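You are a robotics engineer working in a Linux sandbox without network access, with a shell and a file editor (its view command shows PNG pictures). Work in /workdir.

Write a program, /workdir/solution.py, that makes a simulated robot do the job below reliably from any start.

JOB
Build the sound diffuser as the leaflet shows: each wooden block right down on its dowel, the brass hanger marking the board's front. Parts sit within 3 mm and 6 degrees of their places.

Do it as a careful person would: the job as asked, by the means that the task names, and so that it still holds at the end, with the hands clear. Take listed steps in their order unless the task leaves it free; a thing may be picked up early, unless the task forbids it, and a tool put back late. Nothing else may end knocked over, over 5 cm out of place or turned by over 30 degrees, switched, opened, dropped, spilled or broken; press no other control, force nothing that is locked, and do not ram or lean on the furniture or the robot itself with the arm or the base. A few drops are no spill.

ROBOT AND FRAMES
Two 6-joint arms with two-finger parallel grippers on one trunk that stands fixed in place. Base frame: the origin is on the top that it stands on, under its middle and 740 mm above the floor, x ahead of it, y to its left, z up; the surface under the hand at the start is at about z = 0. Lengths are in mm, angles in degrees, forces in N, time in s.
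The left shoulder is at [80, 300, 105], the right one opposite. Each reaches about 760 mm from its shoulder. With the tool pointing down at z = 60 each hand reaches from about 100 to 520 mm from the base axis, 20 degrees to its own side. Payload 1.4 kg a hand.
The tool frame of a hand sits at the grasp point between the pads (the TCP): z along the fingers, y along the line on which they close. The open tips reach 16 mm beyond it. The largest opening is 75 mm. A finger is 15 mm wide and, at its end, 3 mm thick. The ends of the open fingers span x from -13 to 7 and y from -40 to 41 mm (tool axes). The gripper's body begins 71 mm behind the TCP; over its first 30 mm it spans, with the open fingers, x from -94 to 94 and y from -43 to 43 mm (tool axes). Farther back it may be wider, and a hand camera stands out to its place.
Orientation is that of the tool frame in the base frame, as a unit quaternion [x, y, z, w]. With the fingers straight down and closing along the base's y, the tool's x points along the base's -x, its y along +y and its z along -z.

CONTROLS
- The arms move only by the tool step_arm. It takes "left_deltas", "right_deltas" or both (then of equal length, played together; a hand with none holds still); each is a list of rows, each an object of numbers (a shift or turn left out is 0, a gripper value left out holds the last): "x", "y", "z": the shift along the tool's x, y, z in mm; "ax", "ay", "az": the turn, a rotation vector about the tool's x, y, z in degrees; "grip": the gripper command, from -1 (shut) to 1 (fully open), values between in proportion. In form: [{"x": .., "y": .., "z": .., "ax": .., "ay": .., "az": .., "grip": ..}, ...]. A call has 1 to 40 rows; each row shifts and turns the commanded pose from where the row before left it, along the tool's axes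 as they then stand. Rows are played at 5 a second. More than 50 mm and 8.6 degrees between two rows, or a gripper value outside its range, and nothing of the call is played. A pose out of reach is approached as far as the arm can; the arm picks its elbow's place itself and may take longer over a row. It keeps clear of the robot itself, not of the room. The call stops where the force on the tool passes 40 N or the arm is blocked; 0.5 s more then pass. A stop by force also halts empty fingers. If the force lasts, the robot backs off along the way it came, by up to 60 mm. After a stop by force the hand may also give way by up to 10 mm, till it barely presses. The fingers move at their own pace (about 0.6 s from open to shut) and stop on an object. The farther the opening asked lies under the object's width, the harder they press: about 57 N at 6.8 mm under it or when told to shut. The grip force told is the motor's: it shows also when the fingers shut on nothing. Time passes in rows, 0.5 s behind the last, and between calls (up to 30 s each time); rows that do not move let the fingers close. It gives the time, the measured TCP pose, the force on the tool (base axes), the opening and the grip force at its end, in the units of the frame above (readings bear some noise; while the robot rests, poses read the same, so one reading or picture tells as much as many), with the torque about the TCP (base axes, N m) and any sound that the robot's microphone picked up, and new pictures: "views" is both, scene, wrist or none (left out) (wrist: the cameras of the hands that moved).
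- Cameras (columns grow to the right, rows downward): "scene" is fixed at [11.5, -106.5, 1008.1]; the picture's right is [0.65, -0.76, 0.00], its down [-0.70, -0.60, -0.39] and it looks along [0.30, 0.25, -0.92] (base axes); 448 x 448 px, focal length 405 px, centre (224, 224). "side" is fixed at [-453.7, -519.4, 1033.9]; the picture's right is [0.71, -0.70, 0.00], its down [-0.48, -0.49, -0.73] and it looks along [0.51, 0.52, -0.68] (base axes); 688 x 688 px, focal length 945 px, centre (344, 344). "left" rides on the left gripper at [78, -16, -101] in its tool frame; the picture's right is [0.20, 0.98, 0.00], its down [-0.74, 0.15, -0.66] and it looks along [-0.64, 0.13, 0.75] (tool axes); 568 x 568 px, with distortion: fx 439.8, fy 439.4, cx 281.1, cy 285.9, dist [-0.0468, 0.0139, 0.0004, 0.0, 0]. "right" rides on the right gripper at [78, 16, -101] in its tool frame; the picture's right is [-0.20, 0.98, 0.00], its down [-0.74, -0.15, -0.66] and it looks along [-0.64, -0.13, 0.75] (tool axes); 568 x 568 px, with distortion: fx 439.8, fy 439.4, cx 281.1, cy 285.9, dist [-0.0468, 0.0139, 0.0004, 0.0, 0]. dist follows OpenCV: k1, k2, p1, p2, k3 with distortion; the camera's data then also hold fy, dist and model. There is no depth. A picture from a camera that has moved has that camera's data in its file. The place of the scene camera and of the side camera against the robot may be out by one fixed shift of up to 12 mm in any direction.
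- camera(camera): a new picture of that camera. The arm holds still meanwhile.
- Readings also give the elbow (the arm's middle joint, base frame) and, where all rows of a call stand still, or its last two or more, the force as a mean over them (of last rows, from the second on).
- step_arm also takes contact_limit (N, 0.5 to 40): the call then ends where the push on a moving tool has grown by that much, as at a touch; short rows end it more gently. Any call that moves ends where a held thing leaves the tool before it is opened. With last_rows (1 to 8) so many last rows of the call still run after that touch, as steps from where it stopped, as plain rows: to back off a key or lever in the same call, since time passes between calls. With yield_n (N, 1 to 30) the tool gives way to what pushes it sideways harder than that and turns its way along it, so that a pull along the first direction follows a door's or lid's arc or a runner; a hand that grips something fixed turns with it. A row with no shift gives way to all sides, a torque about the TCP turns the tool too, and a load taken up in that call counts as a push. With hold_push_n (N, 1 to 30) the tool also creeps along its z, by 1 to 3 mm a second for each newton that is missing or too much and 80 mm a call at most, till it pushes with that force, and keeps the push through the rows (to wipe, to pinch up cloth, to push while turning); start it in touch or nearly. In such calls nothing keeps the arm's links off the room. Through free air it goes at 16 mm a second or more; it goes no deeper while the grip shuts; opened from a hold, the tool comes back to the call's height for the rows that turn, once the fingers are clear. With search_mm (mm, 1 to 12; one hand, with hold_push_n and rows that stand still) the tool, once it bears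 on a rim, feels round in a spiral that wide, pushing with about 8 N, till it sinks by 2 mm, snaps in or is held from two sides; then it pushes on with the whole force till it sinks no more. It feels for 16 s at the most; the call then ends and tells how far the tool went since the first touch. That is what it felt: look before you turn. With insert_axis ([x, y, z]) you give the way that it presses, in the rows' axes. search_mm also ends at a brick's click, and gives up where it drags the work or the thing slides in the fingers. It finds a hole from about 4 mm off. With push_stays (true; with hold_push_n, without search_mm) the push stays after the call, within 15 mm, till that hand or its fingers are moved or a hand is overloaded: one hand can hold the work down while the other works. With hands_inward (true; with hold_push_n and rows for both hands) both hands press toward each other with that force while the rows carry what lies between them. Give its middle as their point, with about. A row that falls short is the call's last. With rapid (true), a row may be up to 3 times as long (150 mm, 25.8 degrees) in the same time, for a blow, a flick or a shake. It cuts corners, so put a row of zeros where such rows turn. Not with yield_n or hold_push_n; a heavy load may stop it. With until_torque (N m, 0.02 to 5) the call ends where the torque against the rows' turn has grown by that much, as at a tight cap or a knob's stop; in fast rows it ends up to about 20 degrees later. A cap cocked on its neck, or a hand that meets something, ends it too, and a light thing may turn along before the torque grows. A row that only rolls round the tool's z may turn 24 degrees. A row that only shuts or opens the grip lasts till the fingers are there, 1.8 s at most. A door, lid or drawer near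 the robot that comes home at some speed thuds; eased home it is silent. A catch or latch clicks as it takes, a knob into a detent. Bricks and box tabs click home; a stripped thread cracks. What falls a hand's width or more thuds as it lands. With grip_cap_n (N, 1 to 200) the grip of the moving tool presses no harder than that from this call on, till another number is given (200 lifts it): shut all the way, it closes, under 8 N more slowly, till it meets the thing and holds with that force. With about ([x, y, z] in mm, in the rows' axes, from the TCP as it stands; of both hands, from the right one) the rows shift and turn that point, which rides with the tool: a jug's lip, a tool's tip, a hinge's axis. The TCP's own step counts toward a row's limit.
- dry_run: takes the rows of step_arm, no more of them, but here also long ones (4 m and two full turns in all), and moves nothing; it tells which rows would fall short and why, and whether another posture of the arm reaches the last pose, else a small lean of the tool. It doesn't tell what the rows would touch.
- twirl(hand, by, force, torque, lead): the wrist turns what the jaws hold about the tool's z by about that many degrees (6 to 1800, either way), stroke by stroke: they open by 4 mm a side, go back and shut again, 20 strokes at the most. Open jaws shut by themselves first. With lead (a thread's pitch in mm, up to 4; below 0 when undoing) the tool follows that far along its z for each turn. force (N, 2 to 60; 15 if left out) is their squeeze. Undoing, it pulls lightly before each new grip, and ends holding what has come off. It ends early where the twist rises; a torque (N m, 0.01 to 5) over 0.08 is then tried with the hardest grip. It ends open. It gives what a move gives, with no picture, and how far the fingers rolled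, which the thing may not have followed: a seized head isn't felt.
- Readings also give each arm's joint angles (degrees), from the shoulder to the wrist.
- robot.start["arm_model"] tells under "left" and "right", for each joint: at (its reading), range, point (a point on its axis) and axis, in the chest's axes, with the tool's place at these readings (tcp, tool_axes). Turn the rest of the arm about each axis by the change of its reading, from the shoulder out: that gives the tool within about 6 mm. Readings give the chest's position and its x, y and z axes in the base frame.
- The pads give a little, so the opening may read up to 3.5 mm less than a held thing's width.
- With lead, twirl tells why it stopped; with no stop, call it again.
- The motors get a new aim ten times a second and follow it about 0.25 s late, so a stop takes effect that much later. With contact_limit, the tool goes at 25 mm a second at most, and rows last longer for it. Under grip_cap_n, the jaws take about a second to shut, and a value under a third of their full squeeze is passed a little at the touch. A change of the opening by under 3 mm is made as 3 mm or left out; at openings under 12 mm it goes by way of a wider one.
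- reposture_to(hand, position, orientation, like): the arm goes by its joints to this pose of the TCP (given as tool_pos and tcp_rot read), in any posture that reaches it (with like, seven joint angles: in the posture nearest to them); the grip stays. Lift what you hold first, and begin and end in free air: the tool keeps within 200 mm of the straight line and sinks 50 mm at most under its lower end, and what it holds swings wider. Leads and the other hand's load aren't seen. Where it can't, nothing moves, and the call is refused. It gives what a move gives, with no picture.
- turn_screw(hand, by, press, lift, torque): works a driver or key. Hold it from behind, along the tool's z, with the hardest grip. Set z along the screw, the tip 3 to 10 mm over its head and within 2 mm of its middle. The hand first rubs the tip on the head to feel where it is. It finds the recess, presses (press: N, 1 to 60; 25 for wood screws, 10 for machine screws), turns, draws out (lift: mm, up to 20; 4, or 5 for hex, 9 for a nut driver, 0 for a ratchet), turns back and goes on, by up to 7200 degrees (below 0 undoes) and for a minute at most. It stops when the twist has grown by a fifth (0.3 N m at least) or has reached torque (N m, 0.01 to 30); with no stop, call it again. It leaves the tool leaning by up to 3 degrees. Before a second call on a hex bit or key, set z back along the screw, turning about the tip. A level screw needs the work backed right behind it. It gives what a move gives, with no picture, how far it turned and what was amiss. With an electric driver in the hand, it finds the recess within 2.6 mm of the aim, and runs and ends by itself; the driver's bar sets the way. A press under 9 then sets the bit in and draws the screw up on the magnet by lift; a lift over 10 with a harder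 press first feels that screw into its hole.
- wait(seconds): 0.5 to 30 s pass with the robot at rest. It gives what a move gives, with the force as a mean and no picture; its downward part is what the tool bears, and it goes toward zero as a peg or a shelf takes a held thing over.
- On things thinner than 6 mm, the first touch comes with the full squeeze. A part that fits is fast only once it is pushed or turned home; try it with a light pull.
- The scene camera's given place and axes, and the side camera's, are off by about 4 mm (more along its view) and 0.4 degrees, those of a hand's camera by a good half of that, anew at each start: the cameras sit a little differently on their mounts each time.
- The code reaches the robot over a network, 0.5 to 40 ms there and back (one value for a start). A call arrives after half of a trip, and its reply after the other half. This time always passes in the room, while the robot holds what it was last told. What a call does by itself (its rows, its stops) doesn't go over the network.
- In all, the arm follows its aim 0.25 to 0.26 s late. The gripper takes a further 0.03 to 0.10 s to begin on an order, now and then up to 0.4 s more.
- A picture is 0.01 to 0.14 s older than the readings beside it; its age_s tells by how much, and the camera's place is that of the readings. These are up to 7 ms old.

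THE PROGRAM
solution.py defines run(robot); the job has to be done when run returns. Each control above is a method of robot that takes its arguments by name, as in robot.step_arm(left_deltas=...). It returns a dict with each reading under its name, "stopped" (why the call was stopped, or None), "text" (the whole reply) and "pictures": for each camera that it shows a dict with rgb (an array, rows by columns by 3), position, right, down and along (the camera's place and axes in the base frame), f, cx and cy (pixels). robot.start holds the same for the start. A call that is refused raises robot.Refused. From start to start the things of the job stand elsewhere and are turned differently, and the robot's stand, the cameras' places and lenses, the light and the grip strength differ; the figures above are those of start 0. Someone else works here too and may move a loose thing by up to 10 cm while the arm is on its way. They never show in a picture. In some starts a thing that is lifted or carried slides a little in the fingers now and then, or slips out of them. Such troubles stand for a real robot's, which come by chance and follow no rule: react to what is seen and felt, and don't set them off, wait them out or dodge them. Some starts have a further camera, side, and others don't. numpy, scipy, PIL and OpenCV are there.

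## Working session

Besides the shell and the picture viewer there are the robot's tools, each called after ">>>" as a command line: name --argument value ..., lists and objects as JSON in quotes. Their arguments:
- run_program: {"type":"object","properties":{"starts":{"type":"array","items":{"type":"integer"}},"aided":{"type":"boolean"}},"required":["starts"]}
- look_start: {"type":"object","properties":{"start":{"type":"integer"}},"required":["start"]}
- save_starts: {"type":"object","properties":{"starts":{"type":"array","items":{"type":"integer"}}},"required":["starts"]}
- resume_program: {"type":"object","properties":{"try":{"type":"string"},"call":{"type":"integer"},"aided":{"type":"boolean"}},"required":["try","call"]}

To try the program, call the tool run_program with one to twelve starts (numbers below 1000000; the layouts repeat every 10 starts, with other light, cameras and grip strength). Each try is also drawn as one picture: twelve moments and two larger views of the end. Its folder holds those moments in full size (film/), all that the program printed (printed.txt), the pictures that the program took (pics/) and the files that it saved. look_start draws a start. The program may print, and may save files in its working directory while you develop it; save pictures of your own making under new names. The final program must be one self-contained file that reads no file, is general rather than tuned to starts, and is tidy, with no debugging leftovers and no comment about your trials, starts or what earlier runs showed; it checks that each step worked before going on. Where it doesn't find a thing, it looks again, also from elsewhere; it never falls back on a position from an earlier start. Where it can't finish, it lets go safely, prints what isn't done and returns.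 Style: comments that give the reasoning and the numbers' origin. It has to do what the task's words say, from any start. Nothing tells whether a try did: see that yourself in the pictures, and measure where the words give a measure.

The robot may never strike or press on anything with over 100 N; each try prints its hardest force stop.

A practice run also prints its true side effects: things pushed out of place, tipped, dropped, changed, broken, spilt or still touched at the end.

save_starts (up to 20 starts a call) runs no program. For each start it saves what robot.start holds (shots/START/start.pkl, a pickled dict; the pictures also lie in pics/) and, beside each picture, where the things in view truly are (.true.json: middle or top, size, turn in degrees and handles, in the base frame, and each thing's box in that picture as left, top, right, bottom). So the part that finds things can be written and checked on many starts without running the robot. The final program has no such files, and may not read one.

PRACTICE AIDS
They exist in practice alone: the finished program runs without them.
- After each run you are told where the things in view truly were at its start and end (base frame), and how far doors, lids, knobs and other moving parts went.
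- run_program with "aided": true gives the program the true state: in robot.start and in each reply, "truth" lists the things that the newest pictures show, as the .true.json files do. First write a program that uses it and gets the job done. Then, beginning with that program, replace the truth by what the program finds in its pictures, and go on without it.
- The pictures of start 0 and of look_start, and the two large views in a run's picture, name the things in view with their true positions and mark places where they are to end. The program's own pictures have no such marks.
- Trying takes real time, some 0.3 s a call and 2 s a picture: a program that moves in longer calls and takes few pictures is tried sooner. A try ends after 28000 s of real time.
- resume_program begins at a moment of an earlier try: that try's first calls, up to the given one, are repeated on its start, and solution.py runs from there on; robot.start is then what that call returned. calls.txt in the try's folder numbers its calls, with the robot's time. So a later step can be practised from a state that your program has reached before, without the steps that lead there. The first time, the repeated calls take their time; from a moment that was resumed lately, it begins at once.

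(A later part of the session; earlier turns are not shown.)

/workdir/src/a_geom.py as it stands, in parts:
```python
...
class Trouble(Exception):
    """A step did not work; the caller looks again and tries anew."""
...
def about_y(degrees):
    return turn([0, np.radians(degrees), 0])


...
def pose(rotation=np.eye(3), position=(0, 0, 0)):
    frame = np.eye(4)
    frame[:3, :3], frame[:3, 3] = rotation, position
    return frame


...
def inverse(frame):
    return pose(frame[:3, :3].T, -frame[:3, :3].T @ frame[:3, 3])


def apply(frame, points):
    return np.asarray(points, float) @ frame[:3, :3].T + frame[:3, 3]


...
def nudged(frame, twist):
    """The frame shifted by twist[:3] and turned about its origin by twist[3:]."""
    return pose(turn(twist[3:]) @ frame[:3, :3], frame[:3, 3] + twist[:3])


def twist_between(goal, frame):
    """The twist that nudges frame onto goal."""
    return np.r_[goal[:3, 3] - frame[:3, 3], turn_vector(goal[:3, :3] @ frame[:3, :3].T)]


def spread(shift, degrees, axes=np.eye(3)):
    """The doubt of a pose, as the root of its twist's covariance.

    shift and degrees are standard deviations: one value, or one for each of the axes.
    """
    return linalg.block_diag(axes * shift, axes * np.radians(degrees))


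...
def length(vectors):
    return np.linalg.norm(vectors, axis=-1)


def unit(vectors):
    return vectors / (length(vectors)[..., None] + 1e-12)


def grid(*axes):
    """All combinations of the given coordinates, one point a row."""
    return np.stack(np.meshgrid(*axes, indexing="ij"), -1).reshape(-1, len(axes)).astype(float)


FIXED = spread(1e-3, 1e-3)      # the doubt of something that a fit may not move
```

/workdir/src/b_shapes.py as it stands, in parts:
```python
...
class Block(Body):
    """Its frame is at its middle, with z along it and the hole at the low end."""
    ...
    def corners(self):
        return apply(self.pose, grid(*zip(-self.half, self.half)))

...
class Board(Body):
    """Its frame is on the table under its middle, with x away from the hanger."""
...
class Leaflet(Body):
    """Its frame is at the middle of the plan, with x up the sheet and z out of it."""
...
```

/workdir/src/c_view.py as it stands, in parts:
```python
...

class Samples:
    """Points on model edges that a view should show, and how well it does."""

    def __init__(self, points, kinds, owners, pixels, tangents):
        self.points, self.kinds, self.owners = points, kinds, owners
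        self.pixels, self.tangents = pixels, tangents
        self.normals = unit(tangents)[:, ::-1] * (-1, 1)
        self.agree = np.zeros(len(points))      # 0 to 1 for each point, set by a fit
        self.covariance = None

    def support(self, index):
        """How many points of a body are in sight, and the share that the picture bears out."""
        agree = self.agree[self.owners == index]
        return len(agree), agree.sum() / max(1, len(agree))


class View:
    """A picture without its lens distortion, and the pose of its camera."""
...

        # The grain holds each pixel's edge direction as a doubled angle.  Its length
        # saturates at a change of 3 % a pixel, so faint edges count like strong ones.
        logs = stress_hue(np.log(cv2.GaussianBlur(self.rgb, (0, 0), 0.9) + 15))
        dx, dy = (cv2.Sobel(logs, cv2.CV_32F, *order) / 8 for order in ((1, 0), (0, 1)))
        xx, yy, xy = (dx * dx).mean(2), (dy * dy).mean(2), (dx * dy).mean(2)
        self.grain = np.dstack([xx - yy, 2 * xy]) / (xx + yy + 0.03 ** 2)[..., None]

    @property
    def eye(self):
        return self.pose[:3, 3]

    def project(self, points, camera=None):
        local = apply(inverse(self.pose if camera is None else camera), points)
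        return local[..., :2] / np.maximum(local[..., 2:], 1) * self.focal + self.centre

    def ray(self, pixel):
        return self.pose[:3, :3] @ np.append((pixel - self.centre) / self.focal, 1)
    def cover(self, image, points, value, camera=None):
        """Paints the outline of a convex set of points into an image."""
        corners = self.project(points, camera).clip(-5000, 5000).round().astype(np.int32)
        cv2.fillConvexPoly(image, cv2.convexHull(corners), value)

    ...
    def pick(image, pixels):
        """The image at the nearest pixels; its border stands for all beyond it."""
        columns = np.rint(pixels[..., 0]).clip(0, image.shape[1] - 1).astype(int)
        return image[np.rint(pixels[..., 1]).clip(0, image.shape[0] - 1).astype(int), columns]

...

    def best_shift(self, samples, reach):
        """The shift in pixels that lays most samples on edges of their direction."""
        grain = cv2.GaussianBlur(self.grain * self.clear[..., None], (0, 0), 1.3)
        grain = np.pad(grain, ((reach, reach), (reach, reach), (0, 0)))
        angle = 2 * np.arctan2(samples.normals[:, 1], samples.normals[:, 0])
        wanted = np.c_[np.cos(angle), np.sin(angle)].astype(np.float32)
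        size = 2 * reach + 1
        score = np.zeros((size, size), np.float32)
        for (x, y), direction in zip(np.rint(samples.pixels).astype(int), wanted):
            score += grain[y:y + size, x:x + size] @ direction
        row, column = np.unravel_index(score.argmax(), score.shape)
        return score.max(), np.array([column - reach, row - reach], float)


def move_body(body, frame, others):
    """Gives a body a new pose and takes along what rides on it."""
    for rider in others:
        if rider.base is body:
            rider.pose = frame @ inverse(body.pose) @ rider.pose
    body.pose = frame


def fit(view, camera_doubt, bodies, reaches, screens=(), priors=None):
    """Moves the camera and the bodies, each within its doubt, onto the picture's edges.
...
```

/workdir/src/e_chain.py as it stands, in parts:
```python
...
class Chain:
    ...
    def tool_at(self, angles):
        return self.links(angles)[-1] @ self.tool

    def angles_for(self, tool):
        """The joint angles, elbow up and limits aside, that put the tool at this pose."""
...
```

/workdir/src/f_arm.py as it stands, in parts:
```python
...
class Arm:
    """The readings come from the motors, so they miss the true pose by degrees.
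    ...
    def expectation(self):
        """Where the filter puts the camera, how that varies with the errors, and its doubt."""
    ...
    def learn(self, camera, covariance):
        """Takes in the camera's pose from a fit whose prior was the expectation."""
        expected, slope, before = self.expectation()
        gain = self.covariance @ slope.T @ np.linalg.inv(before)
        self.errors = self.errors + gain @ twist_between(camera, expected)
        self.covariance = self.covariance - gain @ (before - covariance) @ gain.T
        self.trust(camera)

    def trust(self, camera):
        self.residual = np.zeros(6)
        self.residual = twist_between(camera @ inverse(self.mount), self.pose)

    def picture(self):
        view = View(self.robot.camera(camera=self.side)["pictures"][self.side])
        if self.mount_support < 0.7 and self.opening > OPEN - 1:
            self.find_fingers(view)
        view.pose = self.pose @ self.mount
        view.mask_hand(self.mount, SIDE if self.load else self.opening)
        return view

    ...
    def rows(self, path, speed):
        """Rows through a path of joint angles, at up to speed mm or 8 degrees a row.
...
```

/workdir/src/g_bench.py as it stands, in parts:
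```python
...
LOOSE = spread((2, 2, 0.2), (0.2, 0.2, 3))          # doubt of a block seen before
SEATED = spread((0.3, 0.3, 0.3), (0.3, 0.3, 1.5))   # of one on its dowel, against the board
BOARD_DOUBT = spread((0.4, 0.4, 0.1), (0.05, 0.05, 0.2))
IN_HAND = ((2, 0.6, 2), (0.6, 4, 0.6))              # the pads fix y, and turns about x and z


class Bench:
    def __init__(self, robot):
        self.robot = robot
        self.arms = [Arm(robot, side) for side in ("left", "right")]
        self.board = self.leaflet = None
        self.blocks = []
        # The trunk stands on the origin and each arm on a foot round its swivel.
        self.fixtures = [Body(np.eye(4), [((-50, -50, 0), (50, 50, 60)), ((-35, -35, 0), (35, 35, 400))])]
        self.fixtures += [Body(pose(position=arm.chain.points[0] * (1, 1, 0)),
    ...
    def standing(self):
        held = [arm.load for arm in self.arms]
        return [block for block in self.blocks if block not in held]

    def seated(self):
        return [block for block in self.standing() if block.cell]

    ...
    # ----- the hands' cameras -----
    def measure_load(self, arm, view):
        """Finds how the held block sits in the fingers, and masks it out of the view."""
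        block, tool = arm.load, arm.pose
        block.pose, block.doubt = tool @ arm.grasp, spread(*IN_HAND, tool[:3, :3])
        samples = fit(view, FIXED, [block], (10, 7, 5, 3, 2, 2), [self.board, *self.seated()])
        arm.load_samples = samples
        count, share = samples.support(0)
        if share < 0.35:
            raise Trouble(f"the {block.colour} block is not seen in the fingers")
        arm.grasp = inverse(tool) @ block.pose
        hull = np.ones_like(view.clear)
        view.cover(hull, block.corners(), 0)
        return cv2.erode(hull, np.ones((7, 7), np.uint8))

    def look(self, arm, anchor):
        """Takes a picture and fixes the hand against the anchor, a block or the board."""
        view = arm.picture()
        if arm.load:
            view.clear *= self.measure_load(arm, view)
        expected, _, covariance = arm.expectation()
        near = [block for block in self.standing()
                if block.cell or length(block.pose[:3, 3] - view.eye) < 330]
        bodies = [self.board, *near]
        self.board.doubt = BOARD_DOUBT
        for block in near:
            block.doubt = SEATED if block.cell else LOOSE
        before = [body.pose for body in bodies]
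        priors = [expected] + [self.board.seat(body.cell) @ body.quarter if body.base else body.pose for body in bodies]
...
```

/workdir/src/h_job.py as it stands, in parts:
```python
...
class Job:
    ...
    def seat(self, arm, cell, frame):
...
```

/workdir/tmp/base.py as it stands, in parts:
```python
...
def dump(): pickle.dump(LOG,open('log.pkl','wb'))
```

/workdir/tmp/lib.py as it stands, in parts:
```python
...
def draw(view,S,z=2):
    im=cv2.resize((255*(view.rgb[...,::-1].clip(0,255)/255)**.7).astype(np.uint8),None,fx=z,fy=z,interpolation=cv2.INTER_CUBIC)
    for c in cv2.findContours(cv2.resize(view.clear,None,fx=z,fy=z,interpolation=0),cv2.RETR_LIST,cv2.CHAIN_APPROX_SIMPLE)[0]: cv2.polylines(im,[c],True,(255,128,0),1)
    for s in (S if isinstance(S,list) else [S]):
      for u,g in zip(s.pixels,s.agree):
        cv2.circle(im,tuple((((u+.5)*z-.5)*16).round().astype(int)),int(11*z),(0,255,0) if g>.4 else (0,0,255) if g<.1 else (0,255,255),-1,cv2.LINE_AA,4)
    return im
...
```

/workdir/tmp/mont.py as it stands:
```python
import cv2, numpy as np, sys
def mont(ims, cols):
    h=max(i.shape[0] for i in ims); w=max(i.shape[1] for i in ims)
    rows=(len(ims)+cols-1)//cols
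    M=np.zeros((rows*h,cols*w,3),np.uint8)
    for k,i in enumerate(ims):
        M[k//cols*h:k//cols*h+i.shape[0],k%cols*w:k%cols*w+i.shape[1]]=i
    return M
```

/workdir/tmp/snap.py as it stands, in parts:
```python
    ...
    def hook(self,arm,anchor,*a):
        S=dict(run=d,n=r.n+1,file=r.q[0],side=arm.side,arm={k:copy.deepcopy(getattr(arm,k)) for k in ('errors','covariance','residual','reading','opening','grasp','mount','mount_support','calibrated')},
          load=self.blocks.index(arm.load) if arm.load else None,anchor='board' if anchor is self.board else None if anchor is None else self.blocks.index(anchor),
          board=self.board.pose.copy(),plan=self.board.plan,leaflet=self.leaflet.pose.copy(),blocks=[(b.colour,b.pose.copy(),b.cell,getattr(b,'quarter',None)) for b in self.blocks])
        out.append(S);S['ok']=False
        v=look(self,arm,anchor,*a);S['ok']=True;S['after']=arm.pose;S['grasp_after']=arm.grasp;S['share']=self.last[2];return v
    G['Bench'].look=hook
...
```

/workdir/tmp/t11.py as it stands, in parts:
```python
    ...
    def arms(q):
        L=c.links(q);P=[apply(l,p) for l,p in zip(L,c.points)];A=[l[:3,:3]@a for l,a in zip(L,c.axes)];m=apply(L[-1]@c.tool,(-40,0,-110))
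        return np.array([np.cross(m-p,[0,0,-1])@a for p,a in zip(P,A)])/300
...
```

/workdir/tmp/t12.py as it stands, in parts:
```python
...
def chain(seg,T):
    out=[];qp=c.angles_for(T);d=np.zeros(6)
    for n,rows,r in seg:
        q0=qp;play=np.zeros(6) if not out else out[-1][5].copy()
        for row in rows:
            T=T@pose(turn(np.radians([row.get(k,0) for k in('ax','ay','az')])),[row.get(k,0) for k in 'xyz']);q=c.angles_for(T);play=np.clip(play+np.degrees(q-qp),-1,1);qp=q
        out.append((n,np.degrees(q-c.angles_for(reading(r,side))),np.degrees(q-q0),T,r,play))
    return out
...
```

```bash
cd /workdir; python3 - <<'E'
s=open('src/c_view.py').read()
a=s.index("    def best_shift"); b=s.index("def move_body")
s=s[:a]+'''    def best_shift(self, samples, reach):
        """The shift in pixels that lays most samples on edges of their direction."""
        grain = cv2.GaussianBlur(self.grain * self.clear[..., None], (0, 0), 1.5)
        grain = np.pad(grain, ((reach, reach), (reach, reach), (0, 0)))
        size = 2 * reach + 1
        score = np.zeros((size, size), np.float32)
        for (x, y), wanted in zip(np.rint(samples.pixels).astype(int), grain_of(samples.tangents)):
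            score += grain[y:y + size, x:x + size] @ wanted
        row, column = np.unravel_index(score.argmax(), score.shape)
        return score.max(), np.array([column - reach, row - reach], float)

    def edge_scores(self, body, frames, screens):
        """For each of many poses near a body's own, how well its edges lie on the picture's."""
        samples = self.samples([body], screens)
        local = apply(inverse(body.pose), samples.points)
        points = local @ frames[:, :3, :3].transpose(0, 2, 1) + frames[:, None, :3, 3]
        grain = cv2.GaussianBlur(self.grain * self.clear[..., None], (0, 0), 1.5)
        return (self.pick(grain, self.project(points)) * grain_of(samples.tangents)).sum((1, 2))


'''+s[b:]
s=s.replace('''class Samples:''','''def grain_of(tangents):
    """What a view's grain reads on clear edges that run this way."""
    dx, dy = unit(tangents).astype(np.float32).T
    return np.c_[dy * dy - dx * dx, -2 * dx * dy]


class Samples:''')
open('src/c_view.py','w').write(s)
s=open('src/g_bench.py').read()
a=s.index("    def measure_load"); b=s.index("    def look(")
s=s[:a]+'''    def measure_load(self, arm, view):
        """Finds how the held block sits in the fingers, and masks it out of the view."""
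        block, tool = arm.load, arm.pose
        screens, prior = [self.board, *self.seated()], tool @ arm.grasp
        block.pose, block.doubt = prior, spread(*IN_HAND, tool[:3, :3])
        # It may have slid or swung between the pads, farther than a fit would follow it.
        swings = [pose(about_y(angle)) for angle in range(-24, 25, 2)]
        frames = np.array([tool @ swing @ arm.grasp for swing in swings])
        slides = grid(np.arange(-9, 9.1, 0.75), (0,), np.arange(-9, 21.1, 0.75)) @ tool[:3, :3].T
        frames = np.repeat(frames, len(slides), axis=0)
        frames[:, :3, 3] += np.tile(slides, (len(swings), 1))
        scores, fits = view.edge_scores(block, frames, screens), []
        for start in (prior, *distinct_best(frames, scores, 3)):
            block.pose = start
            samples = fit(view, FIXED, [block], (5, 3, 2, 2), screens, [view.pose, prior])
            moved = length(twist_between(block.pose, prior)[:3])
            fits.append((samples.support(0)[1] - 0.005 * moved, block.pose, samples))
        share, block.pose, arm.load_samples = max(fits, key=lambda entry: entry[0])
        arm.fits = fits
        if share < 0.45:
            raise Trouble(f"the {block.colour} block is not seen in the fingers")
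        arm.grasp = inverse(tool) @ block.pose
        hull = np.ones_like(view.clear)
        view.cover(hull, block.corners(), 0)
        return cv2.erode(hull, np.ones((7, 7), np.uint8))

'''+s[b:]
s=s.replace('''class Bench:''','''def distinct_best(frames, scores, count):
    """The best-scoring poses that lie 2.5 mm or more from each other."""
    for _ in range(count):
        best = frames[scores.argmax()]
        yield best
        scores = np.where(length(frames[:, :3, 3] - best[:3, 3]) > 2.5, scores, -np.inf)


class Bench:''')
s=s.replace("IN_HAND = ((2, 0.6, 2), (0.6, 4, 0.6)) ","IN_HAND = ((3, 0.6, 4), (0.6, 6, 0.6)) ")
open('src/g_bench.py','w').write(s)
E
cd tmp; cat >> lib.py <<'E'
def load_pic(f):
    j=json.load(open(f[:-3]+'json'));j['rgb']=cv2.imread(f)[...,::-1].copy();return j
_starts={}
def snaps(pat='*'):
    return [S for f in sorted(glob.glob(f'/workdir/tmp/snaps/{pat}.pkl')) for S in pickle.load(open(f,'rb'))]
def restore(S):
    if S['run'] not in _starts:
        _starts.clear();_starts[S['run']]=pickle.load(open(S['run']+'/log.pkl','rb'))[0][2]
    class R:
        start=_starts[S['run']]
        def camera(s,camera): return {'pictures':{camera:load_pic(S['file'])}}
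    b=Bench(R());arm=b.arms[S['side']=='right']
    for k,v in S['arm'].items(): setattr(arm,k,v)
    b.board=Board(S['board']);b.board.plan=S['plan'];b.leaflet=Leaflet(S['leaflet'])
    for c,p,cell,q in S['blocks']:
        k=Block(c,p);b.blocks.append(k)
        if cell: k.cell,k.base,k.quarter=cell,b.board,q
    if S['load'] is not None: arm.load=b.blocks[S['load']]
    return b,arm,b.board if S['anchor']=='board' else None if S['anchor'] is None else b.blocks[S['anchor']]
def deg(t): return t*[1,1,1,57.3,57.3,57.3]
def tag(S): return S['run'].split('/')[-1]+'#%d'%S['n']
E
cat > t18.py <<'E'
from lib import *
ims=[];rows=[]
for S in [s for s in snaps() if s['load'] is not None][int(sys.argv[1])::2]:
    b,arm,anchor=restore(S);v=arm.picture();g=arm.grasp;t=time.time()
    try: b.measure_load(arm,v)
    except Trouble: print('FAIL',tag(S))
    d=deg(twist_between(arm.grasp,g));e=deg(twist_between(arm.grasp,S.get('grasp_after',g)));sh=arm.load_samples.support(0)
    rows.append(np.r_[d,sh[1],time.time()-t])
    if length(e[:3])>1 or length(d[:3])>3.5 or sh[1]<.68:
        print(tag(S),arm.load.colour,'vs prior',d.round(1),'vs old',e[[0,2,4]].round(1),'%d %.2f'%sh,np.round([f[0] for f in arm.fits],2))
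        im=draw(v,arm.load_samples,1)[60:440,130:430].copy();cv2.putText(im,tag(S),(3,15),0,.5,(255,255,255));ims.append(im)
print(np.percentile(rows,[0,5,50,95,100],axis=0));pickle.dump(ims,open(f'o{sys.argv[1]}.pkl','wb'))
E
export OMP_NUM_THREADS=1 OPENBLAS_NUM_THREADS=1; python3 t18.py 0 > o0 & python3 t18.py 1 > o1; wait; cat o0 o1
```

```text
007_start1#264 black vs prior [ 1.1  0.   2.7 -0.1 -0.2  0.1] vs old [ 0.8  1.7 -1. ] 32 0.92 [0.67 0.9  0.74 0.8 ]
007_start2#138 blue vs prior [ 0.2 -0.1 -0.9 -0.1 -0.5 -0.2] vs old [ 0.7 -0.7 -1.1] 58 0.71 [0.7  0.68 0.67 0.7 ]
007_start2#180 blue vs prior [ 0.6  0.3 -1.3 -0.7  0.4 -0.4] vs old [ 0.3 -1.1 -0.6] 70 0.78 [0.69 0.72 0.72 0.77]
007_start3#275 black vs prior [ 2.8  0.1  3.6 -0.1  2.2 -0.1] vs old [2.2 4.6 0.6] 64 0.95 [0.64 0.93 0.93 0.93]
007_start3#287 black vs prior [ 0.7 -0.   3.2  0.1 -1.9 -0.1] vs old [1.9 3.8 0.1] 55 0.86 [0.7  0.84 0.85 0.7 ]
007_start4#81 red vs prior [ 1.8  0.2  3.2  0.1 -2.  -0.1] vs old [-0.2  2.3 -3.9] 39 0.94 [0.43 0.92 0.92 0.91]
008_start0#69 white vs prior [-1.4  0.1  3.3  0.   3.3  0.1] vs old [-0.2  0.3 -0. ] 32 0.96 [0.94 0.94 0.94 0.94]
008_start12#202 blue vs prior [-0.6 -0.   1.7 -0.1  0.6 -0.1] vs old [-0.7  2.   0.7] 54 0.82 [0.77 0.77 0.77 0.81]
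008_start12#225 blue vs prior [ 1.   0.2 -1.  -0.2 -1.5  0. ] vs old [ 0.7 -0.7 -1.9] 51 0.91 [0.78 0.8  0.78 0.9 ]
008_start12#299 black vs prior [ 1.8 -0.   2.5 -0.6 -4.8 -0. ] vs old [ 2.6  3.1 -6. ] 61 0.72 [0.41 0.67 0.7  0.67]
008_start8#114 red vs prior [ 0.7  0.1  3.2  0.1 -1.1 -0.1] vs old [-1.1  5.2 -5.6] 39 0.91 [0.57 0.88 0.88 0.89]
008_start8#128 red vs prior [-1.7 -0.2  5.9  0.1 -4.  -0.1] vs old [-1.6  6.1 -4.7] 39 0.89 [0.53 0.86 0.85 0.86]
008_start8#144 red vs prior [-1.8 -0.1  6.3 -0.  -4.4 -0. ] vs old [-1.7  5.9 -4. ] 39 0.88 [0.48 0.84 0.82 0.84]
[[-1.77 -0.98 -2.86 -0.72 -4.79 -0.46  0.7   0.17]
 [-0.65 -0.21 -1.2  -0.28 -1.06 -0.19  0.79  0.18]
 [ 0.06  0.03 -0.12  0.02  0.18 -0.02  0.92  0.3 ]
 [ 1.12  0.45  2.77  0.22  1.38  0.2   0.97  0.46]
 [ 2.81  0.75  6.28  0.44  3.26  0.41  0.97  0.55]]
007_start1#351 black vs prior [ 0.8  0.  -1.  -0.1 -1.   0. ] vs old [ 0.7 -0.8 -0.9] 59 0.89 [0.88 0.88 0.88 0.47]
007_start2#142 blue vs prior [-0.1  0.1  0.2 -0.   0.1 -0.2] vs old [-0.  0.  0.] 66 0.68 [0.67 0.67 0.67 0.67]
007_start3#208 blue vs prior [ 1.2 -0.4 -1.3  0.1  1.8 -0. ] vs old [ 2. -2.  1.] 52 0.77 [0.72 0.72 0.72 0.76]
007_start3#280 black vs prior [ 2.2  0.   4.5 -0.   0.5 -0.1] vs old [ 0.5  3.4 -2.1] 64 0.96 [0.68 0.94 0.94 0.61]
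008_start0#192 blue vs prior [ 0.7  0.3 -0.6 -0.2 -0.7  0.1] vs old [ 0.8 -0.7 -1.5] 40 0.88 [0.86 0.86 0.86 0.88]
008_start8#123 red vs prior [-1.1  0.   5.3  0.1 -5.5  0. ] vs old [-1.7  5.9 -3.9] 39 0.87 [0.54 0.82 0.82 0.84]
008_start8#136 red vs prior [-1.7 -0.1  6.1  0.  -4.6  0. ] vs old [-1.8  6.3 -4.4] 39 0.91 [0.5  0.88 0.88 0.73]
008_start8#152 red vs prior [-1.7 -0.1  5.9  0.1 -4.  -0. ] vs old [-1.6  5.8 -4.3] 39 0.91 [0.5  0.88 0.75 0.88]
[[-1.68 -0.7  -3.   -0.5  -5.53 -0.41  0.68  0.17]
 [-0.64 -0.3  -1.31 -0.23 -1.   -0.15  0.79  0.18]
 [ 0.06  0.02 -0.14  0.02  0.17 -0.01  0.91  0.28]
 [ 1.02  0.45  0.85  0.26  1.19  0.18  0.97  0.45]
 [ 2.19  0.66  6.1   0.76  2.21  0.37  0.98  0.64]]
```

```bash
cd /workdir; cat runs/00[78]*/printed.txt | awk '/^    over/{lv=$2} /^    in /{gsub(/[\[\]]/,"");z=$5; k=sprintf("%d",$2); n[k]++; if (z>$2-3) f[k]++} END{for(k in n) print k,n[k],f[k]+0}'; for d in runs/00[78]*; do awk -v d=$d '/^    in /{gsub(/[\[\]]/,""); if ($5>$2-3) printf "%s %s | ", substr(d,6), $0} END{}' $d/printed.txt | tr -s ' ' | cut -c1-400; echo; done | grep .; grep -h "press" runs/00[78]*/printed.txt | awk '{print $2}' | sort | uniq -c
```

```text
13 191 38
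26 123 8
47 60 0
68 50 0
007_start1 in 13.100000000000001 0.1 -0.3 10.4 -0.1 0.3 -0.1 | 007_start1 in 13.100000000000001 0.1 -0.2 10.2 -0.1 -0.2 -0. | 007_start1 in 13.100000000000001 0.1 0.3 11.3 0. -0.1 0. | 
007_start2 in 13.100000000000001 0.4 -1.2 10.4 -0. -0.1 -0.4 | 007_start2 in 26.0 0.4 0.5 24.9 -0.2 -0.2 -0.4 | 007_start2 in 26.0 0.2 -1.5 26.5 -0.5 -1. 0.1 | 
007_start3 in 13.100000000000001 0.4 -0.1 11.4 0.1 -0. 0.1 | 007_start3 in 13.100000000000001 -0.2 0.1 11.1 0.6 -0.3 -0.1 | 
007_start4 in 26.0 -0.7 -3.3 23.8 -0.3 -0.2 -0.2 | 
008_start0 in 13.100000000000001 0.1 -0.1 10.9 -0.2 -0.1 -0.2 | 008_start0 in 13.100000000000001 -0.2 -1.2 14.7 -0.4 0.1 0.1 | 
008_start10 in 13.100000000000001 0.4 -0. 10.5 -0. -0.3 0. | 
008_start12 in 13.100000000000001 0.1 0.8 11. -0.2 -0.1 0.1 | 008_start12 in 13.100000000000001 -0.3 0.7 10.2 0. -0.2 0.2 | 008_start12 in 13.100000000000001 1.1 -0.4 10.4 -0.1 -0.2 0.2 | 008_start12 in 26.0 1.1 0.4 24.5 -0.5 -0.6 -0.1 | 008_start12 in 13.100000000000001 0.3 0.1 10.2 -0.1 -0.3 -0.1 | 008_start12 in 26.0 1. -0.9 25.9 -0.7 -0.6 -0. | 
008_start14 in 26.0 3.6 -2.7 23.6 -0.4 -0.6 0.1 | 008_start14 in 13.100000000000001 0.5 -0.7 10.8 -0.3 -0. -0. | 008_start14 in 26.0 -0.2 -0.2 25.5 -0.5 -0.4 0. | 
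008_start15 in 13.100000000000001 0.3 0.7 10.7 0.2 -0.1 0. | 008_start15 in 13.100000000000001 -0.2 -0.6 11.5 -0.2 -0.2 0. | 008_start15 in 13.100000000000001 -0.2 -0.4 10.6 -0. -0.1 -0.1 | 008_start15 in 13.100000000000001 -0.7 -0.5 10.2 -0.4 -0.2 0.3 | 008_start15 in 13.100000000000001 0.2 -0.5 10.5 -0. -0.2 0. | 008_start15 in 13.100000000000001 1.4 -0.2 11.2 -0.3 -0.4 0.1 | 008_start15 in 13.1
008_start7 in 13.100000000000001 -0.4 0.3 10.5 -0.2 -0.1 -0. | 008_start7 in 13.100000000000001 0.2 0.4 10.3 0.1 -0. 0. | 008_start7 in 13.100000000000001 1.4 -0.8 12.2 -0.3 -0.4 0.2 | 
008_start8 in 13.100000000000001 0.6 -0. 11. -0.4 -0. 0.1 | 008_start8 in 13.100000000000001 2.5 -2.2 14.5 -1. -1. -0.1 | 008_start8 in 13.100000000000001 1.4 -0.2 11.6 -0.4 -0.3 0.1 | 008_start8 in 13.100000000000001 -0.2 -1.3 17.9 -0.5 -0.4 -0.1 | 008_start8 in 13.100000000000001 0.2 -1. 18.8 -0.5 0.1 -0.2 | 008_start8 in 13.100000000000001 0.8 -1.1 18.3 -0.5 0.1 -0. | 008_start8 in 13.100000000
008_start9 in 13.100000000000001 0.4 0.2 11.1 -0.1 -0.1 -0.1 | 008_start9 in 13.100000000000001 -1.2 -0.2 10.5 0.3 -0.2 -0.1 | 008_start9 in 13.100000000000001 1.4 0. 10.4 -0. -0.3 -0.2 | 008_start9 in 13.100000000000001 -0.1 0.6 10.8 0.1 -0.3 0.1 | 008_start9 in 13.100000000000001 0.1 -0.2 10.7 -0.2 0. 0.1 | 008_start9 in 26.0 0.4 -3.3 25.5 -0.5 -0.8 -0.2 | 
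     10 10
      4 16
    153 4
```

```bash
cd /workdir; python3 - <<'E'
s=open('src/c_view.py').read()
s=s.replace('''    @property
    def eye(self):''','''    def reduced(self, factor):
        """The same view with fewer pixels, for searches in coarse steps."""
        rgb = cv2.resize(self.rgb, None, fx=1 / factor, fy=1 / factor, interpolation=cv2.INTER_AREA)
        (f, fy), (cx, cy) = self.focal / factor, (self.centre + 0.5) / factor - 0.5
        right, down, along, position = self.pose[:3].T
        view = View(dict(rgb=rgb, f=f, fy=fy, cx=cx, cy=cy, position=position,
                         right=right, down=down, along=along))
        view.clear *= cv2.resize(self.clear, rgb.shape[1::-1], interpolation=cv2.INTER_NEAREST)
        return view

    @property
    def eye(self):''')
open('src/c_view.py','w').write(s)

s=open('src/g_bench.py').read()
a=s.index("    def look(")
s=s[:a]+'''    def look(self, arm, anchor=None):
        """Takes a picture and fixes the hand against the anchor, a block or the board."""
        view = arm.picture()
        if arm.load:
            view.clear *= self.measure_load(arm, view)
        expected, _, covariance = arm.expectation()
        camera_doubt = np.linalg.cholesky(covariance)
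        bodies = [self.board] + [block for block in self.standing()
                                 if block.cell or length(block.pose[:3, 3] - view.eye) < 330]
        self.board.doubt = BOARD_DOUBT
        for block in bodies[1:]:
            block.doubt = SEATED if block.cell else LOOSE
        before = [body.pose for body in bodies]
        priors = [expected] + [self.board.seat(body.cell) @ body.quarter if body.base else body.pose for body in bodies]
        chosen = [k for k, body in enumerate(bodies) if anchor in (body, body.base, None)]
        fits = []
        for start, reaches in self.guesses(view, bodies, camera_doubt):
            view.pose = start
            samples = fit(view, camera_doubt, bodies, reaches, [self.leaflet], priors)
            own = samples.agree[np.isin(samples.owners, chosen)]
            share = own.sum() / max(20, len(own))
            merit = share + samples.agree.sum() / max(20, len(samples.agree))
            fits.append((merit, share, samples, view.pose, [body.pose for body in bodies]))
            for body, frame in zip(bodies, before):
                body.pose = frame
            if share > (0.62 if arm.calibrated else 0.75):
                break
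        _, share, samples, view.pose, after = max(fits, key=lambda entry: entry[0])
        self.last = view, samples, share
        self.fits = fits; self.bodies = bodies
        if share < (0.45 if arm.calibrated else 0.6):
            if anchor:
                raise Trouble("it is not where it was")
            return view
        for index, body in enumerate(bodies):
            count, support = samples.support(index)
            if body.base or body is self.board or (count > 15 and support > 0.45):
                body.pose = after[index]
        arm.learn(view.pose, samples.covariance[:6, :6])
        if arm.load:
            arm.load.pose = arm.pose @ arm.grasp
        return view

    @staticmethod
    def guesses(view, bodies, doubt):
        """Camera poses to start a fit from: as expected, then as a wide search finds them."""
        coarse = view.reduced(3)
        start, middle = view.pose, view.eye + view.pose[:3, 2] * 230
        yield start, (8, 6, 4, 3, 2, 2)
        pixel = coarse.project(middle)
        slope = np.transpose([coarse.project(middle, nudged(start, 0.01 * step)) - pixel
                              for step in doubt.T]) / 0.01
        gain = doubt @ np.linalg.pinv(slope)
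        reach = int(np.clip(3.5 * np.linalg.norm(slope, 2), 10, 50))

        def aimed(frame, at):
            """The likeliest change of the camera's pose that shows the middle at a pixel."""
            for _ in range(2):
                frame = nudged(frame, gain @ (at - coarse.project(middle, frame)))
            return frame

        def tried(frame, at, reach):
            coarse.pose = aimed(frame, at)
            score, shift = coarse.best_shift(coarse.samples(bodies), reach)
            return score, aimed(coarse.pose, at + shift), at + shift

        def best(found, count):
            return sorted(found, key=lambda entry: -entry[0])[:count]

        draws = np.random.default_rng(0).normal(size=(40, 6)) @ doubt.T
        found = best([tried(nudged(start, draw), pixel, reach) for draw in draws], 4)
        for _, frame, at in found:
            _, frame, _ = best([tried(nudged(frame, 0.6 * draw), at, 4) for draw in [0 * draws[0], *draws[:20]]], 1)[0]
            yield frame, (12, 8, 6, 4, 3, 2, 2)
'''
open('src/g_bench.py','w').write(s)
E
cd tmp; cat > t19.py <<'E'
from lib import *
SS=[s for s in snaps() if not s['arm']['calibrated']]
rng=np.random.default_rng(int(sys.argv[1]))
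for S in SS[int(sys.argv[1])::2]:
    out=[];ref=None
    for k in range(5):
        b,arm,anchor=restore(S);t=time.time()
        if k:
            if ref is None: break
            # a fresh error drawn about the pose that the first fit found
            arm.trust(ref@arm.mount);e=Arm.PRIOR@rng.normal(size=18)*1.1;arm.residual=np.zeros(6)
            arm.reading=arm.chain.tool_at(arm.chain.angles_for(nudged(np.eye(4),e[12:])@ref)+e[:6])
        p=arm.pose
        try: b.look(arm,anchor);ok=True
        except Trouble: ok=False
        if k==0 and ok: ref=arm.pose
        j=deg(twist_between(arm.pose,p))
        out.append('%s%.2f/%d(%.0f,%.1f)%s'%('' if ok else 'FAIL',b.last[2],len(b.fits),length(j[:3]),length(j[3:]),' WRONG' if ok and length(arm.pose[:3,3]-ref[:3,3])>4 else ''))
    print(tag(S),S['side'][0],' '.join(out),'%.1fs'%(time.time()-t),flush=True)
E
export OMP_NUM_THREADS=1 OPENBLAS_NUM_THREADS=1; python3 t19.py 0 > o0 2>&1 & python3 t19.py 1 > o1 2>&1; wait; cat o0 o1
```

```text
007_start1#5 l 0.87/2(2,3.4) 0.87/2(31,1.7) 0.87/2(26,5.6) 0.86/2(28,7.8) 0.86/2(35,4.8) 3.6s
007_start2#5 l 0.82/2(14,1.1) 0.82/2(30,1.5) 0.82/2(13,3.7) 0.82/2(36,4.7) 0.82/2(14,4.9) 3.4s
007_start3#5 l 0.84/1(7,1.3) 0.84/2(22,7.2) 0.84/2(18,4.4) 0.84/2(12,1.5) 0.84/2(11,4.4) 4.5s
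007_start4#5 l 0.87/2(6,2.5) 0.87/2(29,4.6) 0.87/2(31,11.5) 0.87/2(23,3.4) 0.87/2(56,8.3) 5.4s
008_start0#5 l 0.85/2(9,4.2) 0.85/2(38,6.5) 0.85/2(22,1.4) 0.85/2(14,2.9) 0.85/2(25,3.4) 3.5s
008_start10#5 l 0.84/1(5,3.9) 0.85/2(47,6.6) 0.85/2(34,3.9) 0.85/3(33,5.5) 0.85/2(10,2.3) 4.9s
008_start12#5 l 0.88/2(8,1.6) 0.88/2(14,5.5) 0.88/2(19,3.5) 0.88/2(43,8.9) 0.88/2(23,1.7) 4.6s
008_start13#5 l 0.86/2(14,1.3) 0.86/2(20,5.3) 0.86/2(20,4.7) 0.86/2(20,6.0) 0.86/2(19,5.1) 2.7s
008_start14#5 l 0.87/1(4,2.0) 0.87/2(10,4.9) 0.87/2(23,7.1) 0.87/2(25,7.9) 0.87/2(25,4.8) 2.8s
008_start15#5 l 0.87/2(20,2.7) 0.87/2(20,3.7) 0.87/2(19,2.3) 0.87/2(29,2.8) 0.87/2(21,5.4) 3.4s
008_start6#5 r 0.82/2(13,5.0) 0.82/2(11,3.9) 0.82/2(39,3.4) 0.82/2(35,6.1) 0.82/2(12,5.7) 2.9s
008_start6#17 r 0.82/2(15,5.1) 0.82/2(14,0.7) 0.82/2(25,4.3) 0.82/2(22,1.8) 0.82/2(33,8.7) 3.2s
008_start7#5 l 0.88/2(12,1.8) 0.88/2(24,4.5) 0.88/2(21,3.1) 0.88/2(37,2.4) 0.88/3(35,2.7) 4.4s
008_start8#5 l 0.84/2(16,2.7) 0.84/2(35,5.0) 0.84/2(19,2.6) 0.84/2(21,5.2) 0.84/2(24,7.4) 2.2s
008_start9#144 r 0.78/2(10,2.7) 0.78/2(11,2.0) 0.78/2(16,1.9) 0.78/2(29,6.2) 0.78/2(17,1.7) 2.8s
007_start1#73 r 0.82/2(7,4.4) 0.82/2(18,1.8) 0.82/2(41,4.5) 0.82/2(23,3.1) 0.82/2(22,4.4) 4.4s
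007_start2#256 r 0.75/5(13,6.0) 0.75/3(26,5.0) 0.75/5(8,5.8) 0.75/5(14,3.1) 0.75/2(27,4.9) 5.6s
007_start3#107 r 0.75/5(9,2.2) 0.75/5(14,3.3) 0.74/5(15,6.2) 0.75/5(37,7.5) 0.75/5(41,6.8) 10.3s
007_start4#284 r 0.71/5(3,4.9) 0.71/5(23,5.0) 0.71/5(26,3.8) 0.71/5(14,2.5) 0.71/5(19,2.4) 10.4s
008_start0#85 r 0.81/1(4,1.1) 0.81/2(22,5.1) 0.81/2(48,2.8) 0.81/2(31,5.7) 0.81/2(33,2.5) 2.9s
008_start11#5 l 0.77/2(8,3.1) 0.77/2(16,2.7) 0.77/2(13,4.9) 0.77/2(21,3.1) 0.77/2(36,4.9) 4.1s
008_start12#284 r 0.76/2(12,5.9) 0.76/2(43,5.8) 0.76/2(21,3.6) 0.76/2(18,2.7) 0.76/2(24,3.4) 3.6s
008_start13#104 r 0.80/2(15,2.7) 0.80/2(31,4.2) 0.80/2(57,8.4) 0.80/2(14,2.9) 0.80/2(11,4.9) 3.5s
008_start14#75 r 0.83/2(9,4.3) 0.83/2(36,6.1) 0.83/2(42,2.7) 0.83/2(20,4.1) 0.83/2(22,4.6) 2.7s
008_start5#5 l 0.88/2(16,2.9) 0.88/2(21,1.5) 0.88/2(45,5.0) 0.88/2(26,7.4) FAIL0.39/5(0,0.0) 5.5s
008_start6#11 r 0.81/2(13,5.1) 0.81/2(28,6.2) 0.81/2(38,6.9) 0.81/2(40,3.6) 0.81/4(37,11.7) 5.3s
008_start6#23 r 0.82/2(15,5.0) 0.82/2(37,9.0) 0.82/2(16,1.6) 0.82/2(29,3.0) 0.82/2(46,8.6) 2.0s
008_start7#71 r 0.85/2(14,3.0) 0.85/2(19,2.4) 0.85/2(18,6.2) 0.85/2(37,4.0) 0.85/2(40,5.2) 2.5s
008_start9#5 l 0.84/2(12,1.8) 0.84/2(32,2.0) 0.84/2(28,5.6) 0.84/2(48,6.3) 0.84/2(29,4.8) 2.5s
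```

```bash
cd /workdir/tmp; cat > t20.py <<'E'
from lib import *
SS=[s for s in snaps() if s['arm']['calibrated'] and 'start5' not in s['run']]
rows=[];sh=[]
for S in SS[int(sys.argv[1])::2]:
    b,arm,anchor=restore(S);t=time.time()
    try: b.look(arm,anchor);ok=True
    except Trouble: ok=False
    v,sm,share=b.last
    d=length(arm.pose[:3,3]-S['after'][:3,3]) if S['ok'] else 0
    if not ok or ok!=S['ok'] or len(b.fits)>1 or d>.7: print(tag(S),getattr(anchor,'colour',S['anchor']),ok,S['ok'],'%.2f old %.2f'%(share,S.get('share',0)),len(b.fits),'d %.1f'%d,'%.1fs'%(time.time()-t),flush=True)
    if ok:
        sh.append(share)
        for i,x in enumerate(b.bodies[1:],1):
            c,s=sm.support(i)
            if c>=15: rows.append((tag(S),x.colour,bool(x.cell),x is anchor,c,s,length(x.pose[:3,3]-v.eye)))
print(np.percentile(sh,[0,1,5,50]))
pickle.dump(rows,open(f'o{sys.argv[1]}.pkl','wb'))
E
export OMP_NUM_THREADS=1 OPENBLAS_NUM_THREADS=1; python3 t20.py 0 > o0 2>&1 & python3 t20.py 1 > o1 2>&1; wait; cat o0 o1; python3 - <<'E'
import pickle,numpy as np
np.set_printoptions(precision=2,suppress=True)
R=pickle.load(open('o0.pkl','rb'))+pickle.load(open('o1.pkl','rb'))
for seated in (False,True):
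  for lo,hi in ((15,25),(25,40),(40,999)):
    s=[r[5] for r in R if r[2]==seated and not r[3] and lo<=r[4]<hi];print(seated,lo,len(s),np.percentile(s,[0,.5,2,10,50]))
print([(r[0],r[1],r[4],round(float(r[5]),2),round(r[6])) for r in R if not r[2] and r[4]>=25 and r[5]<.3])
E
```

```text
007_start1#79 red False False 0.12 old 0.00 5 d 0.0 4.7s
007_start1#298 board True True 0.59 old 0.59 5 d 0.0 4.7s
008_start0#187 blue True True 0.86 old 0.86 2 d 0.1 1.9s
008_start12#40 white False False 0.16 old 0.00 5 d 0.0 4.5s
008_start12#294 black False True 0.40 old 0.40 5 d 2.7 4.9s
008_start12#304 black True True 0.48 old 0.49 5 d 6.9 5.2s
008_start12#338 black True True 0.47 old 0.45 5 d 0.7 4.3s
008_start12#349 black True True 0.61 old 0.61 5 d 0.0 5.7s
008_start14#11 white True True 0.89 old 0.89 2 d 0.9 2.1s
008_start15#68 white False False 0.00 old 0.00 5 d 0.0 4.0s
008_start7#323 black False True 0.19 old 0.73 5 d 8.5 6.8s
008_start7#330 board True True 0.75 old 0.75 2 d 0.0 3.0s
008_start9#155 board True True 0.71 old 0.71 2 d 0.0 2.2s
[0.47 0.62 0.7  0.81]
007_start2#262 black True True 0.74 old 0.74 2 d 0.0 2.7s
007_start4#127 blue False False 0.19 old 0.00 5 d 0.0 4.6s
007_start4#264 board False True 0.40 old 0.40 5 d 0.4 4.4s
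007_start4#301 black True True 0.57 old 0.64 5 d 1.7 5.0s
008_start0#11 white True True 0.65 old 0.65 2 d 3.2 1.6s
008_start12#288 board False False 0.34 old 0.00 5 d 0.0 5.5s
008_start12#307 black False True 0.27 old 0.80 5 d 1.0 5.7s
008_start12#344 None True True 0.75 old 0.75 2 d 0.0 2.5s
008_start13#11 white True True 0.74 old 0.74 2 d 0.1 1.7s
008_start13#110 red True True 0.85 old 0.80 2 d 10.2 2.0s
008_start13#278 black True True 0.85 old 0.85 2 d 0.0 2.1s
008_start15#25 white True True 0.88 old 0.85 2 d 0.9 1.8s
008_start15#108 white False False 0.12 old 0.00 5 d 0.0 2.0s
008_start7#320 black True True 0.50 old 0.75 5 d 7.2 6.3s
008_start9#11 white True True 0.83 old 0.85 2 d 0.3 1.8s
[0.5  0.65 0.7  0.81]
False 15 204 [0.24 0.46 0.55 0.78 0.92]
False 25 236 [0.21 0.34 0.42 0.73 0.86]
False 40 548 [0.31 0.36 0.62 0.72 0.83]
True 15 418 [0.1  0.35 0.46 0.6  0.8 ]
True 25 488 [0.21 0.36 0.55 0.64 0.77]
True 40 966 [0.29 0.47 0.6  0.68 0.78]
[('008_start12#202', 'black', 26, 0.21, 278)]
```

```bash
cd /workdir/tmp; rm -f a.png; cat > t21.py <<'E'
from lib import *
ims=[];A={tag(s):s for s in snaps()}
for k in sys.argv[1:]:
    S=A[k];b,arm,anchor=restore(S);p=arm.pose
    try: b.look(arm,anchor)
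    except Trouble as e: print(e)
    v,sm,share=b.last;print(k,deg(twist_between(arm.pose,p)).round(1),'old',deg(twist_between(S.get('after',p),p)).round(1),[(round(float(f[0]),2),round(float(f[1]),2)) for f in b.fits])
    im=cv2.resize(draw(v,sm,1),None,fx=.85,fy=.85,interpolation=cv2.INTER_AREA);cv2.putText(im,k,(3,15),0,.5,(255,255,255));ims.append(im)
cv2.imwrite('a.png',mont(ims,4))
E
python3 t21.py 008_start12#288 008_start12#294 008_start12#304 008_start12#307 008_start7#320 008_start7#323 007_start4#264 008_start13#110
```

```text
it is not where it was
008_start12#288 [0. 0. 0. 0. 0. 0.] old [0. 0. 0. 0. 0. 0.] [(0.56, 0.28), (0.68, 0.34), (0.68, 0.34), (0.67, 0.34), (0.67, 0.34)]
it is not where it was
008_start12#294 [0. 0. 0. 0. 0. 0.] old [ 1.1 -1.9  1.6 -0.2 -0.1 -0.1] [(0.75, 0.4), (0.82, 0.37), (0.79, 0.27), (0.97, 0.4), (0.91, 0.36)]
008_start12#304 [ 0.9  0.7  0.4 -0.4 -0.1 -0.2] old [ 0.1 -6.  -0.7 -0.6 -0.2 -0.9] [(1.11, 0.48), (1.07, 0.45), (1.09, 0.46), (1.07, 0.45), (1.07, 0.45)]
it is not where it was
008_start12#307 [0. 0. 0. 0. 0. 0.] old [ 0.   0.9  0.5  0.1 -0.2  0.1] [(0.95, 0.27), (0.96, 0.27), (0.9, 0.23), (0.88, 0.2), (0.91, 0.23)]
008_start7#320 [ 0.  -0.1 -0.4  0.  -0.1 -0.1] old [-1.1  6.8 -1.7  0.3  0.2  0.9] [(1.21, 0.5), (1.16, 0.46), (1.16, 0.45), (1.16, 0.45), (1.16, 0.45)]
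it is not where it was
008_start7#323 [0. 0. 0. 0. 0. 0.] old [ 0.2  8.5  0.3  0.7 -0.3  1. ] [(0.86, 0.19), (0.85, 0.18), (0.85, 0.18), (0.85, 0.18), (0.85, 0.18)]
it is not where it was
007_start4#264 [0. 0. 0. 0. 0. 0.] old [-0.3  0.2  0.1  0.1  0.   0. ] [(0.8, 0.4), (0.8, 0.4), (0.8, 0.4), (0.8, 0.4), (0.8, 0.4)]
008_start13#110 [-2.5  2.2 -2.6  0.7 -0.1 -0.1] old [ 7.7  1.6 -2.2  0.6  0.1 -0.8] [(0.98, 0.33), (1.65, 0.85)]
```

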